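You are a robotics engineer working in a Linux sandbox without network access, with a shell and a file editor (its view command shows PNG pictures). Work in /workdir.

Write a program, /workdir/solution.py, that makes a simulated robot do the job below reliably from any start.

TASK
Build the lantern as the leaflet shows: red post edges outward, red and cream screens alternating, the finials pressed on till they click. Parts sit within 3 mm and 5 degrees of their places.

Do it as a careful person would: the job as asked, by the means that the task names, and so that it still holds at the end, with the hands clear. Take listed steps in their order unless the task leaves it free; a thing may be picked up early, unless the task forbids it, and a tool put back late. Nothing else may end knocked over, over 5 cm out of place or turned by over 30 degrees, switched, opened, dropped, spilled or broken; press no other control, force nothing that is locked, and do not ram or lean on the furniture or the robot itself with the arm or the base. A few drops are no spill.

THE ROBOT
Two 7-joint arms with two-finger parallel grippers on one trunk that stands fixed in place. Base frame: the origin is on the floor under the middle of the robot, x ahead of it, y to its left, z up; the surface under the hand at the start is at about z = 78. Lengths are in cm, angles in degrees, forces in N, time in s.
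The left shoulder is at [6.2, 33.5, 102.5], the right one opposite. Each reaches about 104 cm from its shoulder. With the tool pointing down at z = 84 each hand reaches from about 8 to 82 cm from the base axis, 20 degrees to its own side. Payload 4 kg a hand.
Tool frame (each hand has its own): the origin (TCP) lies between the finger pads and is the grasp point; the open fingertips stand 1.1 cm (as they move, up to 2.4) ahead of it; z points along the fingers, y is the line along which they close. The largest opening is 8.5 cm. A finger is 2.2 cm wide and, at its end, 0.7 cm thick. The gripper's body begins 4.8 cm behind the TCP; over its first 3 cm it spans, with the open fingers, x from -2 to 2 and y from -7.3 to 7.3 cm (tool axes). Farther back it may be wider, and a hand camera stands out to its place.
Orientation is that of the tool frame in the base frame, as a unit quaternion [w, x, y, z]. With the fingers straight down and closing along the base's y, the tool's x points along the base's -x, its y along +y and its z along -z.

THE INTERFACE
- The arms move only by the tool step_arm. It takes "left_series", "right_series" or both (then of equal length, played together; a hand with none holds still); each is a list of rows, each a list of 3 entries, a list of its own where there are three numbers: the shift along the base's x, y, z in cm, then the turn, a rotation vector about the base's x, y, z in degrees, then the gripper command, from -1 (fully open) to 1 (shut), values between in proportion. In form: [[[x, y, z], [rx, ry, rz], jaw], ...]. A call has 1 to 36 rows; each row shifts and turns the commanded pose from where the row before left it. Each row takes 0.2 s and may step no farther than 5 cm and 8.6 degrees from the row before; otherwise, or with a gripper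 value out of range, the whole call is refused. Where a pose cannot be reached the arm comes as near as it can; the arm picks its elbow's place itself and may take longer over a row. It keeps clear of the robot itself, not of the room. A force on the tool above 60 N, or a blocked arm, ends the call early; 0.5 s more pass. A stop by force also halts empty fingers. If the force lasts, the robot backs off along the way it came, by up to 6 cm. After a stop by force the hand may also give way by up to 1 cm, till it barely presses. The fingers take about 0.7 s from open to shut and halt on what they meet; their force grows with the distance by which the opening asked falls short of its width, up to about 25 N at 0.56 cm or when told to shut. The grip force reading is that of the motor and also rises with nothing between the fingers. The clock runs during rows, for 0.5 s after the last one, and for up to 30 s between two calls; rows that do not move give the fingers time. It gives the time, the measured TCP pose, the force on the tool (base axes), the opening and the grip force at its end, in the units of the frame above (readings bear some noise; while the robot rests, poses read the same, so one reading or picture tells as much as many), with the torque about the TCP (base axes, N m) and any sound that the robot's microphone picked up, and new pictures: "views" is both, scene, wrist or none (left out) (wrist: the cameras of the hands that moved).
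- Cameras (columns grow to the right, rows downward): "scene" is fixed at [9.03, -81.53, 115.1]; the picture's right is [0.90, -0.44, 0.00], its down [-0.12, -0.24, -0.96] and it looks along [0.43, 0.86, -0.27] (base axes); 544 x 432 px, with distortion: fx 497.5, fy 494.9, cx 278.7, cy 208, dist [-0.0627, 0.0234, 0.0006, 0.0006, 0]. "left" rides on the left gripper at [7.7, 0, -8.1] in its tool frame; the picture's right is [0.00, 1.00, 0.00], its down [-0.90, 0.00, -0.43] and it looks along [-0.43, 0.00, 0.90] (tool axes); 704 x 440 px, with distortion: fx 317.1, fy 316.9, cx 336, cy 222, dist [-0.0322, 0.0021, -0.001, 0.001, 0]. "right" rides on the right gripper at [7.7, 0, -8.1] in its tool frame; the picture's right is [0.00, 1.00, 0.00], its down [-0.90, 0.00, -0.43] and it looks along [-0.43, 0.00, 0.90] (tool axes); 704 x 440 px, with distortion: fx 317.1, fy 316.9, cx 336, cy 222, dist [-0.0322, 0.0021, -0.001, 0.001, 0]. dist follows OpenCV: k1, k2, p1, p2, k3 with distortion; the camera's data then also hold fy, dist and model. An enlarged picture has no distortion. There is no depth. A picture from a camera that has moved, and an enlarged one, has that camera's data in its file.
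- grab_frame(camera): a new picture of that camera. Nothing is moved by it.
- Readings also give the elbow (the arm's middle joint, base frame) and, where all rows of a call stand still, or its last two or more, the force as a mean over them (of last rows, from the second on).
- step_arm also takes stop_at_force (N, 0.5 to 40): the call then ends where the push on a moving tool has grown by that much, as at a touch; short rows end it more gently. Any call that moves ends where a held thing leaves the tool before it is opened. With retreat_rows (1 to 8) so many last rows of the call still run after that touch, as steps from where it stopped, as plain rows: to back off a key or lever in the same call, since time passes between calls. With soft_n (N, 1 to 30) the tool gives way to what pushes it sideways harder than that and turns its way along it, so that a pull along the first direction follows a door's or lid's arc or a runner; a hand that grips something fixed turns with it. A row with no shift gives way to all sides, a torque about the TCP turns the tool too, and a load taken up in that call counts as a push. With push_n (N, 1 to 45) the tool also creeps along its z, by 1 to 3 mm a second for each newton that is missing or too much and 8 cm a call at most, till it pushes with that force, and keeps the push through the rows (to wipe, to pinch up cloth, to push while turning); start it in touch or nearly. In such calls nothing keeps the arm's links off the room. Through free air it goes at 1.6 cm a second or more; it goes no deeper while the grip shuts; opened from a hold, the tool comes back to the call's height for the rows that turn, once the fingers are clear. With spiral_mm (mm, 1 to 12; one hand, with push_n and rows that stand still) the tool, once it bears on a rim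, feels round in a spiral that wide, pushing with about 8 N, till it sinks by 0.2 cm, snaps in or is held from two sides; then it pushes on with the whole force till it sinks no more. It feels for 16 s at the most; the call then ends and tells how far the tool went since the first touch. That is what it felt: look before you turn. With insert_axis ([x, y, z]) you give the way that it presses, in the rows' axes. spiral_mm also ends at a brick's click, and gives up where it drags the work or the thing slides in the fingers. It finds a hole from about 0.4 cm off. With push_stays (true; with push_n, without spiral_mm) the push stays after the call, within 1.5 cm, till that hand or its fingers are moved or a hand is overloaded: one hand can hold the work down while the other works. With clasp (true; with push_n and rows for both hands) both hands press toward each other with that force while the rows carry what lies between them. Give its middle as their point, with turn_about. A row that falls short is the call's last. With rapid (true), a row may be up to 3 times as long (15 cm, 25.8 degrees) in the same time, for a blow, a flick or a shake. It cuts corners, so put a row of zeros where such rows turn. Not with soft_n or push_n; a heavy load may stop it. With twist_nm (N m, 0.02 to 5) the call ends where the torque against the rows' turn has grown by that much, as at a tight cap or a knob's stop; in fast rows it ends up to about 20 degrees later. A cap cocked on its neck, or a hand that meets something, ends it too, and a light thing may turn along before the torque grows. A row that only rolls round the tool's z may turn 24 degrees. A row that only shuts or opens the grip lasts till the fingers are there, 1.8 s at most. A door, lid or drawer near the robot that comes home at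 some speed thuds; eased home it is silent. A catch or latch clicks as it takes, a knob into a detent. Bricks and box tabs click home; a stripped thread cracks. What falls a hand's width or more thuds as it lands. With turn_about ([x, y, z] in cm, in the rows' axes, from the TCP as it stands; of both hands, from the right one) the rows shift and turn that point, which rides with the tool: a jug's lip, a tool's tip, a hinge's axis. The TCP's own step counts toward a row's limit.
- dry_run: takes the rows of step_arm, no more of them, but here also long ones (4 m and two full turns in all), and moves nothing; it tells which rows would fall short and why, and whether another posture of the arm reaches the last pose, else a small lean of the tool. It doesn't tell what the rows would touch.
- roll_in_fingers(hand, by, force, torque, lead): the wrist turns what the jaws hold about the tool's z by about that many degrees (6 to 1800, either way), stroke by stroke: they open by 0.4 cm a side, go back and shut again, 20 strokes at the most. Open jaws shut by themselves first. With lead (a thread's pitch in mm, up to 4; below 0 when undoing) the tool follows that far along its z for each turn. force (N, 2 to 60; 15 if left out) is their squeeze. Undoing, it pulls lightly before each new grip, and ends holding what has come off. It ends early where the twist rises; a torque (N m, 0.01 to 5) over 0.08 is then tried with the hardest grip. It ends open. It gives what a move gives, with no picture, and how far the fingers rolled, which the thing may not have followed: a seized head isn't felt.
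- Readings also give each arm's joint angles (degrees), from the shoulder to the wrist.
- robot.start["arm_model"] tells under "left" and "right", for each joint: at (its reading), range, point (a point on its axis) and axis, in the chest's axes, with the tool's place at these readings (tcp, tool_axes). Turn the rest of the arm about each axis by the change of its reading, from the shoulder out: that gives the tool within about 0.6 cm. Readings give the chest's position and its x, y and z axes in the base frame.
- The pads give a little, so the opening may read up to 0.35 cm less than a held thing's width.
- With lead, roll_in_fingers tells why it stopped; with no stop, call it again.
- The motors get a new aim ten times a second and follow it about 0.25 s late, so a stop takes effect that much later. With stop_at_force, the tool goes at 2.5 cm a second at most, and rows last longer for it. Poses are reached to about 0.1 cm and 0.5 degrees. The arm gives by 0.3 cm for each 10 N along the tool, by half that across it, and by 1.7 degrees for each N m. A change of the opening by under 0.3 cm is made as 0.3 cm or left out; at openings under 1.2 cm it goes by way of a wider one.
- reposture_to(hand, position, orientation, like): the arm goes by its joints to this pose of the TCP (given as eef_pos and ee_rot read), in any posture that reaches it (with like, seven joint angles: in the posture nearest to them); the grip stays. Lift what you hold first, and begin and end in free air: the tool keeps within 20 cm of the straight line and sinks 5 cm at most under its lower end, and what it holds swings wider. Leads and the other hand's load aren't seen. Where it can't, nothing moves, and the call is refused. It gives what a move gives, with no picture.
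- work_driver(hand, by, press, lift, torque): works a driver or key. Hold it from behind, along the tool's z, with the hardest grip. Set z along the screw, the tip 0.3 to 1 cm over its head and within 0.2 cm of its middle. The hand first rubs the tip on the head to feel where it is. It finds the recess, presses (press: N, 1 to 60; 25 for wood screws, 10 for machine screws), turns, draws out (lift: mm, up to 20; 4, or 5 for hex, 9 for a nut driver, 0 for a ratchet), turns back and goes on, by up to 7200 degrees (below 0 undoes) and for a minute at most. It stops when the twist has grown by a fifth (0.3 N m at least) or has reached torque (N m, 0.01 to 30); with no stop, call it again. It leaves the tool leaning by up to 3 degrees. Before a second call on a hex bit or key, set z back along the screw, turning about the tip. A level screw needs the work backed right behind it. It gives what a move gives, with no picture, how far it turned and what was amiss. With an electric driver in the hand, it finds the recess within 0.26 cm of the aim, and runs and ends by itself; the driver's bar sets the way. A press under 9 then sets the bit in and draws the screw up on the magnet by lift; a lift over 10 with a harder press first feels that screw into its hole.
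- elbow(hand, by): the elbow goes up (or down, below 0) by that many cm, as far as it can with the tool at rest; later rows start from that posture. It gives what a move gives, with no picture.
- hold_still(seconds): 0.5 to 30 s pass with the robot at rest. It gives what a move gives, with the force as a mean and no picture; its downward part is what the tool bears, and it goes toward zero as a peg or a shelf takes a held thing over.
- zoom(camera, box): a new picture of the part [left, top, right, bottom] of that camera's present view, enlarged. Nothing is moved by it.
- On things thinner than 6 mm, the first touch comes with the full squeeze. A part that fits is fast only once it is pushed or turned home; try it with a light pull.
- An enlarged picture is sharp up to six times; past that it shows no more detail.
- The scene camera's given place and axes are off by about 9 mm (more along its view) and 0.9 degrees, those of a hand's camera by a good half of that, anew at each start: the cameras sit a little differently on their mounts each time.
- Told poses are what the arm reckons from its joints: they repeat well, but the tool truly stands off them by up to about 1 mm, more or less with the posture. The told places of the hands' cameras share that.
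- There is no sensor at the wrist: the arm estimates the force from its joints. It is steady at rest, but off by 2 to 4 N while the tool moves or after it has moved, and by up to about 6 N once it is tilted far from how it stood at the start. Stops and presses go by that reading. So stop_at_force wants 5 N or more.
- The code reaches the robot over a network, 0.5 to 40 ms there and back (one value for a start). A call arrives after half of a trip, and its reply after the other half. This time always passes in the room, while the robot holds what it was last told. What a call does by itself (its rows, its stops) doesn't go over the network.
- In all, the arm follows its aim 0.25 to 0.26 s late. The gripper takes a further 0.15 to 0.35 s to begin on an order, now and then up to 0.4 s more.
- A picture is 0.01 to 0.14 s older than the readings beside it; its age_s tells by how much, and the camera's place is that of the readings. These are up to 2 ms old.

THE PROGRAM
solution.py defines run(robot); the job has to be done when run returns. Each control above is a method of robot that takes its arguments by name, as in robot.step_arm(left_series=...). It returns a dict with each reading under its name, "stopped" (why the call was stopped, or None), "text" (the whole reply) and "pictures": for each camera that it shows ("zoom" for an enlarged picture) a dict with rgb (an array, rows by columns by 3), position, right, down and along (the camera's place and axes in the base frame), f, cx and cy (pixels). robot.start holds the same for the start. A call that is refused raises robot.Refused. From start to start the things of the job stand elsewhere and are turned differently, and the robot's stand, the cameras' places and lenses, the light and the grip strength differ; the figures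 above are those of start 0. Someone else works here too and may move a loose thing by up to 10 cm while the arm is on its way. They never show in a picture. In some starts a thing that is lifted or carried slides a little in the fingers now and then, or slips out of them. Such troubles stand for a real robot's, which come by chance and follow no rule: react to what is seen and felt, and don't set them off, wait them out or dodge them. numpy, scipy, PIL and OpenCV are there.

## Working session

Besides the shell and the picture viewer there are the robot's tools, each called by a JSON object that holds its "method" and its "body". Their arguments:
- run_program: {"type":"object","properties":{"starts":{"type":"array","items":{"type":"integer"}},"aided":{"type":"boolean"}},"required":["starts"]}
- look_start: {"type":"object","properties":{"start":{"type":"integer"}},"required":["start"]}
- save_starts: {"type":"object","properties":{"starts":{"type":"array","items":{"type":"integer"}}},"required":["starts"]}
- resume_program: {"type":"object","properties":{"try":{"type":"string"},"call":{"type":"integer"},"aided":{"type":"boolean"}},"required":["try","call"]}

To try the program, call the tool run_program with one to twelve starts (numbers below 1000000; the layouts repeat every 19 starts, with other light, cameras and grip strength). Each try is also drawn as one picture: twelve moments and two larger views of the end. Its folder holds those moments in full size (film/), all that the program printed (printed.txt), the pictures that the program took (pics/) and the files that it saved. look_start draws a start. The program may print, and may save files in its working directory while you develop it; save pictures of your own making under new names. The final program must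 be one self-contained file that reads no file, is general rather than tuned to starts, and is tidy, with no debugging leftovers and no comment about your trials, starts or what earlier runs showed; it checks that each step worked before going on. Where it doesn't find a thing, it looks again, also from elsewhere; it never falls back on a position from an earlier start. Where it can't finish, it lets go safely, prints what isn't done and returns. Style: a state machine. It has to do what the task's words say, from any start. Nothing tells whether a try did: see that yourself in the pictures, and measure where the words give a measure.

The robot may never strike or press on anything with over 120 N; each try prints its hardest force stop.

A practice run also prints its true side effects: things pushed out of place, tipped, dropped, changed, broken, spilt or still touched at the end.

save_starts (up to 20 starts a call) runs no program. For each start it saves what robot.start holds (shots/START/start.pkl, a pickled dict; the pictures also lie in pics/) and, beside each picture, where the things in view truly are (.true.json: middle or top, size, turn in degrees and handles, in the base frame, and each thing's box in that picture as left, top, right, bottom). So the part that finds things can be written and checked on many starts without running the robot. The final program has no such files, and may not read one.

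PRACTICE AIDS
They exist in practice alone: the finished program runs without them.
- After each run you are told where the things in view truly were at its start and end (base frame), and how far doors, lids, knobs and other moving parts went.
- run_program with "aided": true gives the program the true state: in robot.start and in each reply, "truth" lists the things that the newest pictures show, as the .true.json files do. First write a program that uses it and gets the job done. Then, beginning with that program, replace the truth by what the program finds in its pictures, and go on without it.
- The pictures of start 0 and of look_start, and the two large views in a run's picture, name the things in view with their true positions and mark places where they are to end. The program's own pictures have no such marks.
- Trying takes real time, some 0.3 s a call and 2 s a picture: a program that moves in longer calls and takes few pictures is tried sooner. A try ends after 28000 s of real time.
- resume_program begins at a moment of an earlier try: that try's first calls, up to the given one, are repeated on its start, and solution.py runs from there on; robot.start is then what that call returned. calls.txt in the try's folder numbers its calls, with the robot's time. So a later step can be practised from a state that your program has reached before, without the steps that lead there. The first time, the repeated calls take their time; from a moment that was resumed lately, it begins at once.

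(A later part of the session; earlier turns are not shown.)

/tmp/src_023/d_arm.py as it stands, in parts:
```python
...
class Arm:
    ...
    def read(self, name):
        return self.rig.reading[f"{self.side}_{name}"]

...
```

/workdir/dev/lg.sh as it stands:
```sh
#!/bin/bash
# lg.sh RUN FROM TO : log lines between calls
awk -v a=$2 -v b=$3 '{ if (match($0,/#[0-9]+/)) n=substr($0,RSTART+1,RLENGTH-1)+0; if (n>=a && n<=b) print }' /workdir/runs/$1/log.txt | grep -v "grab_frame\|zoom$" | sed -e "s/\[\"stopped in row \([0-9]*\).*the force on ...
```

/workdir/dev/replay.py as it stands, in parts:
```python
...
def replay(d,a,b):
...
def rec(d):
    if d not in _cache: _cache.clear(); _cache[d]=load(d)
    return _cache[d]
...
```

```bash
cd /workdir && dev/lg.sh 023_start41 455 640 200 | grep -v "== NEXT\|== RECOV\|== CHOOSE" | head -120
```

```text
  #455 t734 step l 4  [41.95, -8.94, 99.91] F [-0.1, -5.5, 0.1] o 2.73 
== CHECK #455 t734 real1241 finial@-120 
      is_seated [0.73] ('finial', True_)
== TAKE #456 t734 real1242 finial@0 FINIAL [38.31 28.53 79.7 ] az-105 ln90.0 ERR[-11.82  36.84 -15.4 ] tyaw-168.0 ttilt0 tool [37.7  26.31 81.59] fingers [ 0.13  0.48 -0.87] cost 0.3 direct True
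  #458 t740 step l 25  [36.76, 22.9, 87.65] F [-3.6, 1.6, 1.1] o 2.73 
      confirm [0.93, 0.49] FINIAL [38.34 28.72 79.71] az-106 ln90.0 ERR[-11.79  37.03 -15.39] tyaw-168.0 ttilt0 moved [0.03 0.19 0.01]
  #461 t742 step l 6  [37.31, 25.13, 83.98] F [-1.4, 0.9, -1.2] o 2.73 
  #462 t744 step l 7 f8.0 [37.74, 26.47, 81.58] F [-1.1, -0.2, -1.3] o 2.73 
  #463 t745 step l 1  [37.74, 26.47, 81.59] F [-1.0, -0.1, -1.0] o 1.72 
  #464 t747 step l 6 f25 [37.75, 26.48, 84.64] F [-2.2, 0.6, -1.6] o 1.72 
== CARRY #464 t747 real1264 finial@0 
  #466 t753 step l 24  [58.21, 2.69, 98.65] F [2.0, -0.6, -0.6] o 1.72 
== ALIGN #466 t753 real1274 finial@0 
      see_load [0.87] ('FINIAL [57.58  0.96 96.33] az71 ln0.2 ERR[ 7.77 10.47  2.46] tyaw-168.0 ttilt0', 'fall 0.00', 'slid', ([-0.05,  0.03, -0.04]), ([-0.02,  0.  ,  0.01]))
      refit_base [0.58, 0.58] (True, 'BASE [50.46 -1.44 80.7 ] az26 ln0.0 ERR[0.06 0.06 0.05] tyaw-95.0 ttilt0')
      pinned [0.79, 0.86] [-0.01 -0.01  0.  ]
     TRUE SLIDE 0.00
== INSERT #468 t753 real1280 finial@0 
  #469 t757 step l 2  [58.3, 3.69, 98.63] F [0.5, -0.3, -0.2] o 1.72 
  #470 t758 step l 5 f8.0 [58.33, 3.79, 97.8] F [1.3, -0.4, -0.4] o 1.72 
      lower [] h 1.78 foot [0.02 0.03]
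  #471 t761 step l 10 f6.0 [58.31, 3.8, 96.4] F [0.4, 0.7, 0.0] o 1.72 
      lower [] h 0.38 foot [0.   0.04]
      refit_base [0.62] (True, 'BASE [50.5  -1.33 80.7 ] az26 ln0.0 ERR[0.1  0.17 0.05] tyaw-95.0 ttilt0')
  #473 t762 step l 1  [58.31, 3.8, 96.41] F [0.4, 0.7, 0.4] o 2.73 
  #474 t764 step l 4  [60.32, 9.57, 99.93] F [1.7, 0.9, -1.6] o 2.73 
== CHECK #474 t764 real1296 finial@0 
      is_seated [0.77] ('finial', True_)
== TAKE #475 t764 real1298 finial@180 FINIAL [29.43 24.76 78.  ] az-0 ln0.1 ERR[-20.37  34.26 -15.86] tyaw-168.0 ttilt0 tool [30.04 24.76 80.96] fingers [-0.42  0.   -0.91] cost 1.0 direct True
  #477 t768 step l 19  [32.99, 24.73, 87.35] F [-1.7, 3.4, -1.4] o 2.73 
      confirm [0.84] FINIAL [29.3  24.89 78.03] az-0 ln0.2 ERR[-20.5   34.39 -15.84] tyaw-168.0 ttilt0 moved [-0.13  0.13  0.03]
  #480 t770 step l 6  [31.02, 24.86, 83.52] F [-0.4, 3.2, 0.8] o 2.73 
  #481 t773 step l 7 f8.0 [29.9, 24.9, 80.92] F [-0.8, 2.0, 0.9] o 2.73 
  #482 t774 step l 1  [29.9, 24.9, 80.92] F [-0.9, 2.2, 1.1] o 1.76 
  #483 t776 step l 6 f25 [29.9, 24.91, 84.0] F [-2.9, 0.5, -1.1] o 1.76 
== CARRY #483 t776 real1314 finial@180 
  #485 t777 step l 16  [29.89, 24.85, 98.39] F [-1.2, 3.5, -2.2] o 0.0 ['stopped in row 5 (left hand): the held thing left the tool; the commanded pose is now the measured one']
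!! SETBACK the part slipped out of the fingers
  #487 t780 step l 8  [31.96, 24.77, 104.39] F [0.0, 1.1, -1.4] o 0.0 ['heard: thud']
      identify [0.11, 0.16, 0.14, 0.1] None
      identify [0.15, 0.15, 0.19, 0.23] None
      identify [0.6, 0.97, 0.85, 0.45, 0.52, 0.35] FINIAL [31.94 12.27 78.9 ] az-67 ln89.9 ERR[-17.39  20.63 -16.19] tyaw-168.0 ttilt0
      identify [0.18, 0.25, 0.23, 0.25] None
      identify [0.54, 0.36, 0.53, 0.59, 0.49, 0.43] None
      identify [0.08, 0.08, 0.07, 0.07] None
  #496 t786 step l 5  [41.29, 19.9, 104.34] F [-0.9, -0.1, -0.5] o 0.0 
      identify [0.2, 0.25, 0.25, 0.19] None
      identify [0.11, 0.19, 0.18, 0.21] None
      identify [0.06, 0.06, 0.06, 0.07] None
      identify [0.18, 0.16, 0.13, 0.12] None
      identify [0.18, 0.15, 0.26, 0.23] None
  #504 t792 step l 6  [54.23, 21.93, 104.35] F [-0.3, -0.3, -0.5] o 0.0 
      identify [0.06, 0.09, 0.15, 0.09] None
  #508 t796 step l 8  [41.28, 2.82, 104.38] F [-0.5, 1.9, -0.6] o 0.0 
      identify [0.21, 0.3, 0.3, 0.22] None
      identify [0.14, 0.17, 0.33, 0.11] None
      identify [0.04, 0.2, 0.2, 0.13] None
      identify [0.1, 0.14, 0.19, 0.14] None
      identify [0.14, 0.17, 0.12, 0.15] None
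      identify [0.15, 0.21, 0.28, 0.22] None
  #517 t804 step l 11  [42.12, 36.88, 104.36] F [-0.9, -0.9, -1.6] o 0.0 
      identify [0.19, 0.2, 0.24, 0.11] None
      identify [0.16, 0.24, 0.18, 0.1] None
      identify [0.06, 0.07, 0.07, 0.06] None
      identify [0.19, 0.22, 0.15, 0.15] None
  #524 t810 step l 11  [58.3, 4.93, 104.33] F [-1.4, -1.3, -0.2] o 0.0 
      identify [0.28, 0.31, 0.38, 0.33] None
      identify [0.27, 0.22, 0.21, 0.27] None
      identify [0.2, 0.33, 0.27, 0.31] None
      identify [0.15, 0.07, 0.1, 0.13] None
      identify [0.26, 0.32, 0.23, 0.18] None
  #532 t816 step l 10  [57.19, 38.02, 104.38] F [1.1, -1.5, -1.8] o 0.0 
      identify [0.16, 0.09, 0.19, 0.06] None
      identify [0.14, 0.21, 0.16, 0.16] None
  #537 t821 step l 12  [53.2, -1.56, 106.07] F [0.2, -1.4, -2.1] o 0.0 
      identify [0.35, 0.28, 0.35, 0.32] None
      identify [0.14, 0.26, 0.46, 0.53, 0.61, 0.53] None
      identify [0.41, 0.44, 0.39, 0.44] None
      identify [0.1, 0.13, 0.14, 0.29] None
      identify [0.11, 0.19, 0.15, 0.19] None
      identify [0.15, 0.42, 0.52, 0.51, 0.23] None
  #546 t829 step l 17  [43.45, 25.75, 108.15] F [2.5, -2.1, 0.6] o 8.53 
  #548 t831 step r 9  [41.69, -31.56, 104.46] F [-0.1, -0.3, 0.2] o 8.53 
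      identify [0.18, 0.25, 0.25, 0.16] None
      identify [0.16, 0.24, 0.2, 0.23] None
      identify [0.17, 0.18, 0.19, 0.18] None
      identify [0.19, 0.13, 0.12, 0.16] None
      identify [0.21, 0.13, 0.13, 0.18] None
      identify [0.18, 0.15, 0.17, 0.14] None
  #557 t837 step r 6  [54.5, -27.99, 104.44] F [-0.5, -0.4, -0.2] o 8.53 
      identify [0.35, 0.4, 0.37, 0.47, 0.41] None
      identify [0.32, 0.48, 0.38, 0.38, 0.33] None
      identify [0.56, 0.45, 0.4, 0.41, 0.39] None
      identify [0.47, 0.38, 0.56, 0.55, 0.46, 0.49] FINIAL [ 83.25 -22.29  78.9 ] az-148 ln90.0 ERR[ 32.41 -13.45 -16.2 ] tyaw-168.0 ttilt0
  #564 t843 step r 9  [43.18, -28.3, 108.39] F [0.0, -1.1, -1.4] o 8.53 
== TAKE #564 t843 real1473 finial@180 FINIAL [32.04 12.19 78.9 ] az-68 ln90.0 ERR[-17.29  20.55 -16.2 ] tyaw-168.0 ttilt0 tool [32.77 10.41 80.8 ] fingers [-0.13  0.32 -0.94] cost 0.7 direct True
  #566 t850 step l 33  [33.71, 8.18, 87.33] F [-2.8, 1.9, 0.4] o 2.73 
      confirm [0.83, 0.58] FINIAL [31.93 12.39 78.92] az-68 ln90.2 ERR[-17.4   20.75 -16.18] tyaw-168.0 ttilt0 moved [-0.11  0.2   0.02]
  #569 t852 step l 6  [33.02, 9.72, 83.44] F [-2.2, 1.6, 0.7] o 2.73 
  #570 t855 step l 7 f8.0 [32.68, 10.62, 80.84] F [-2.7, 1.2, 0.5] o 2.73 
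  #571 t856 step l 1  [32.68, 10.61, 80.84] F [-2.6, 1.2, 0.5] o 0.0 
  #572 t857 step l 1  [32.67, 10.61, 80.84] F [-2.6, 1.2, 0.6] o 2.69 
  #573 t858 step l 3  [33.02, 9.66, 83.46] F [-2.2, 3.2, -1.8] o 2.69 
!! SETBACK the fingers did not get the finial
== TAKE #573 t858 real1490 finial@180 FINIAL [31.93 12.39 78.92] az-68 ln90.2 ERR[-17.4   20.75 -16.18] tyaw-168.0 ttilt0 tool [32.67 10.61 80.81] fingers [-0.13  0.32 -0.94] cost 0.7 direct True
  #575 t860 step l 4  [33.58, 8.4, 87.39] F [-2.9, 2.0, -1.3] o 2.69 
      confirm [0.17] None
!! SETBACK the finial is not where it was
  #579 t862 step l 7  [33.56, 8.92, 104.31] F [1.3, -0.1, -0.4] o 2.69 
      identify [0.59, 0.82, 0.7, 0.41, 0.42] FINIAL [38.23  7.04 78.9 ] az-50 ln90.0 ERR[-10.78  15.59 -16.2 ] tyaw-168.0 ttilt0
== TAKE #581 t862 real1500 finial@180 FINIAL [32.48 18.89 79.7 ] az100 ln90.0 ERR[-17.54  29.6  -15.4 ] tyaw-168.0 ttilt0 tool [32.35 19.63 81.36] fingers [ 0. -0. -1.] cost 1.2 direct False
  #583 t869 step l 23  [32.35, 19.69, 88.35] F [-0.9, -0.6, -0.9] o 2.69 
      confirm [0.86, 0.64] FINIAL [32.45 18.88 79.7 ] az100 ln90.0 ERR[-17.56  29.6  -15.4 ] tyaw-168.0 ttilt0 moved [-0.03 -0.01  0.  ]
  #586 t872 step l 6  [32.34, 19.67, 84.13] F [-1.0, 0.6, -0.5] o 2.69 
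  #587 t874 step l 7 f8.0 [32.31, 19.61, 81.36] F [0.3, 0.9, -2.2] o 2.69 
  #588 t875 step l 1  [32.31, 19.61, 81.36] F [0.9, 1.0, -1.9] o 1.72 
  #589 t877 step l 6 f25 [32.35, 19.62, 84.43] F [0.1, 1.9, -1.2] o 1.72 
== RELAY #589 t877 real1514 finial@180 
  #591 t886 step l 33  [45.49, 40.32, 83.53] F [-0.9, 1.0, -0.1] o 1.72 
  #592 t889 step l 8 f8.0 [45.46, 40.31, 80.89] F [-1.5, -1.0, 0.7] o 1.72 STOP8
```

View /workdir/runs/023_start44/film.png

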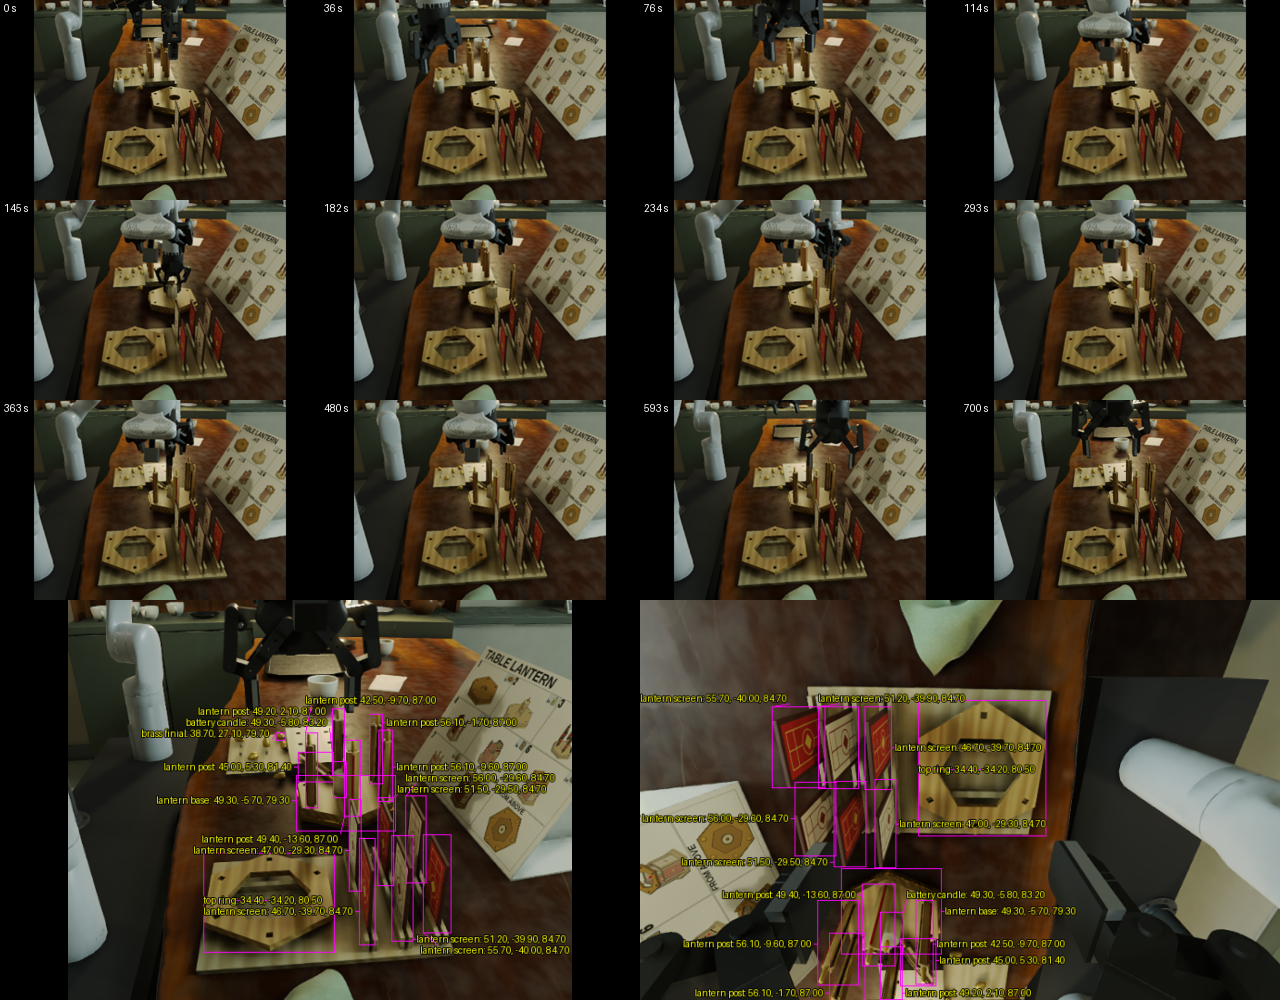

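```bash
cd /workdir && dev/lg.sh 018_start2 44 90 170 | head -50; grep -c . runs/018_start2/log.txt; python3 - <<'E'
import sys; sys.argv=['x']
exec(open('/workdir/dev/replay.py').read())
for d in sorted(glob.glob('runs/018_*')):
    d=d[5:]; start,calls,states=rec(d); last={}
    for n in sorted(calls):
        r=calls[n][2]
        if isinstance(r,dict) and r.get('truth'):
            for a in r['truth']:
                if ('post' in a['name'] or 'screen' in a['name']) and a.get('tilt',0)>4: last[(a['name'][8:],round(a['centre'][0]/2),round(a['centre'][1]/2))]=(a['centre'],a.get('yaw'),a.get('tilt'))
    print(d,'; '.join('%s %s t%s'%(k[0],v[0],v[2]) for k,v in last.items()))
print(r['truth'][:2] if r.get('truth') else '')
E
```

```text
      identify [0.51, 0.88, 0.46, 0.44] FINIAL [34.56 17.28 79.7 ] az-26 ln89.9 ERR[  1.67 -16.76  -0.3 ] tyaw-90.0 ttilt0
      identify [0.81, 0.29, 0.32, 0.3] FINIAL [33.96 23.37 78.8 ] az0 ln0.1 ERR[ -0.04 -10.13   0.04] tyaw-90.0 ttilt0
      identify [0.87, 0.34, 0.29, 0.35] FINIAL [33.84 33.4  78.8 ] az-0 ln0.1 ERR[-0.16 -0.1   0.04] tyaw-90.0 ttilt0
      identify [0.57, 0.87, 0.47, 0.49] FINIAL [32.41 17.04 79.7 ] az-137 ln89.9 ERR[ -2.49 -17.31  -0.3 ] tyaw-90.0 ttilt0
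      identify [0.51, 0.76, 0.41, 0.41] FINIAL [37.56 32.95 79.7 ] az65 ln89.9 ERR[ 4.07  0.57 -0.3 ] tyaw-90.0 ttilt0
== TAKE #48 t60 real111 post@120 POST [54.97 25.13 80.52] az-89 ln0.0 ERR[-0.03  0.07  0.07] tyaw-90.0 ttilt0 tool [54.97 25.27 91.33] fingers [-0. -0. -1.] cost 0.0 dire
  #50 t67 step l 15  [54.97, 25.29, 98.3] F [-0.6, -0.3, -1.0] o 3.31 
      confirm [0.79, 0.56] POST [54.97 25.08 80.52] az-89 ln0.1 ERR[-0.05  0.01  0.07] tyaw-90.0 ttilt0 moved [-0.01 -0.05  0.01]
  #53 t69 step l 4  [54.89, 25.23, 97.3] F [1.6, -0.1, 0.1] o 3.31 
  #54 t72 step l 10 f8.0 [54.89, 25.21, 91.36] F [1.5, 1.1, 1.3] o 3.31 
  #55 t74 step l 1  [54.89, 25.2, 91.37] F [0.8, 0.9, 1.2] o 1.72 
  #56 t76 step l 6 f25 [54.94, 25.21, 93.98] F [0.8, 0.0, -0.7] o 1.72 
     INJECT drop at row 0
== CARRY #56 t76 real121 post@120 
  #58 t83 step l 33  [35.33, 2.1, 97.36] F [0.6, -2.2, -0.5] o 0.0 
!! SETBACK the part slipped out of the fingers
got the part slipped out of the fingers
DROPPED post 58 [54.97 25.28 86.67]
  #60 t85 step l 8  [49.96, 14.14, 104.32] F [-1.0, -0.5, 0.0] o 0.0 
  #63 t88 step l 13  [59.41, 16.92, 104.28] F [-1.9, -1.3, -0.2] o 0.0 
  #66 t93 step l 18  [53.47, 28.87, 104.3] F [0.2, -1.6, -1.4] o 0.0 
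LOOKED 67
== TAKE #67 t93 real136 post@120 POST [54.9  32.11 80.51] az-90 ln0.0 ERR[-0.1   0.04  0.06] tyaw-90.0 ttilt0 tool [54.89 32.24 91.32] fingers [ 0. -0. -1.] cost 0.0 dire
  #69 t96 step l 14  [54.9, 32.24, 98.36] F [0.7, -0.2, -1.7] o 3.28 
      confirm [0.78, 0.52] POST [54.93 32.09 80.51] az-89 ln0.1 ERR[-0.08  0.02  0.06] tyaw-90.0 ttilt0 moved [ 0.03 -0.02  0.01]
  #72 t98 step l 4  [54.92, 32.24, 97.34] F [0.2, 1.1, 1.8] o 3.28 
  #73 t102 step l 11 f8.0 [54.88, 32.23, 91.28] F [0.4, 0.6, 1.2] o 3.28 
  #74 t103 step l 1  [54.89, 32.22, 91.3] F [0.5, 0.4, 1.6] o 1.72 
  #75 t104 step l 5 f25 [54.9, 32.16, 93.89] F [0.2, 0.8, -1.9] o 1.72 
     INJECT drop at row 0
== CARRY #75 t104 real147 post@120 
  #77 t112 step l 33  [35.34, 2.03, 97.31] F [0.5, -1.3, -0.6] o 0.0 
!! SETBACK the part slipped out of the fingers
got the part slipped out of the fingers
DROPPED post 77 [54.9  32.25 86.66]
  #79 t114 step l 8  [48.39, 20.94, 104.34] F [0.3, 0.9, -2.5] o 0.0 
  #82 t118 step l 15  [59.81, 23.59, 104.3] F [-1.1, -0.7, -0.9] o 0.0 
  #85 t122 step l 18  [52.73, 30.42, 105.25] F [0.6, -0.9, -0.7] o 0.0 
LOOKED 86
== TAKE #86 t122 real163 post@0 POST [47.9  32.01 80.51] az-90 ln0.1 ERR[-0.09 -0.05  0.06] tyaw-90.0 ttilt0 tool [47.92 32.15 91.33] fingers [-0. -0. -1.] cost 0.0 direc
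  #88 t125 step l 14  [47.95, 32.11, 98.31] F [-0.1, 0.4, 0.9] o 3.28 
      confirm [0.78, 0.47] POST [47.92 32.09 80.52] az-89 ln0.0 ERR[-0.07  0.02  0.07] tyaw-90.0 ttilt0 moved [0.03 0.07 0.01]
190
018_start1 
018_start12 post [39.8, 20.8, 80.1] t95; post [39.8, 24.3, 81.5] t108; screen [44.4, -19.8, 81.2] t90; screen [30.2, -9.9, 78.8] t93
018_start14 post [54.2, 31.1, 86.8] t11
018_start16 post [48.4, 28.2, 81.4] t90; screen [51.7, -45.1, 81.9] t95; screen [60.4, -2.6, 80.1] t100
018_start18 post [61.1, 25.6, 78.9] t90; post [48.2, 25.7, 86.8] t9; post [52.5, 27.4, 81.3] t90; screen [35.4, -6.1, 80.9] t90; screen [66.1, -10.3, 78.2] t90
018_start2 screen [57.5, -31.6, 86.0] t14
018_start4 
018_start5 screen [40.7, -10.5, 80.6] t75; screen [59.7, -10.2, 81.9] t94
018_start7 post [40.9, 23.7, 80.4] t95; screen [65.9, -3.7, 78.2] t90
018_start9 post [48.4, 17.4, 86.8] t7; post [50.9, 14.3, 81.4] t90; post [56.1, 25.8, 86.8] t11; post [55.7, 17.1, 86.8] t10; screen [57.4, -21.9, 85.9] t12; screen [55.6, -42.6, 81.9] t95
[{'name': 'lantern base', 'centre': [51.1, -2.1, 79.3], 'size': [20.4, 17.7, 2.7], 'yaw': 14.0, 'tilt': 0, 'foot_top_z': [78.0, 80.7]}, {'name': 'battery candle', 'centre': [41.5, 15.2, 82.8], 'size': [4.0, 4.0, 8.1], 'yaw': -173.0, 'tilt': 0, 'foot_top_z': [78.8, 86.9]}]
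```

```bash
cd /workdir; ls; wc -l src/*.py
```

```text
dev
pics
runs
shots
solution.py
src
start0
truth_all.txt
   313 src/a_geometry.py
   190 src/b_shapes.py
   400 src/c_vision.py
   406 src/d_arm.py
   273 src/e_parts.py
   295 src/f_bench.py
   110 src/g_plan.py
   493 src/h_job.py
   138 src/z_debug.py
  2618 total
```

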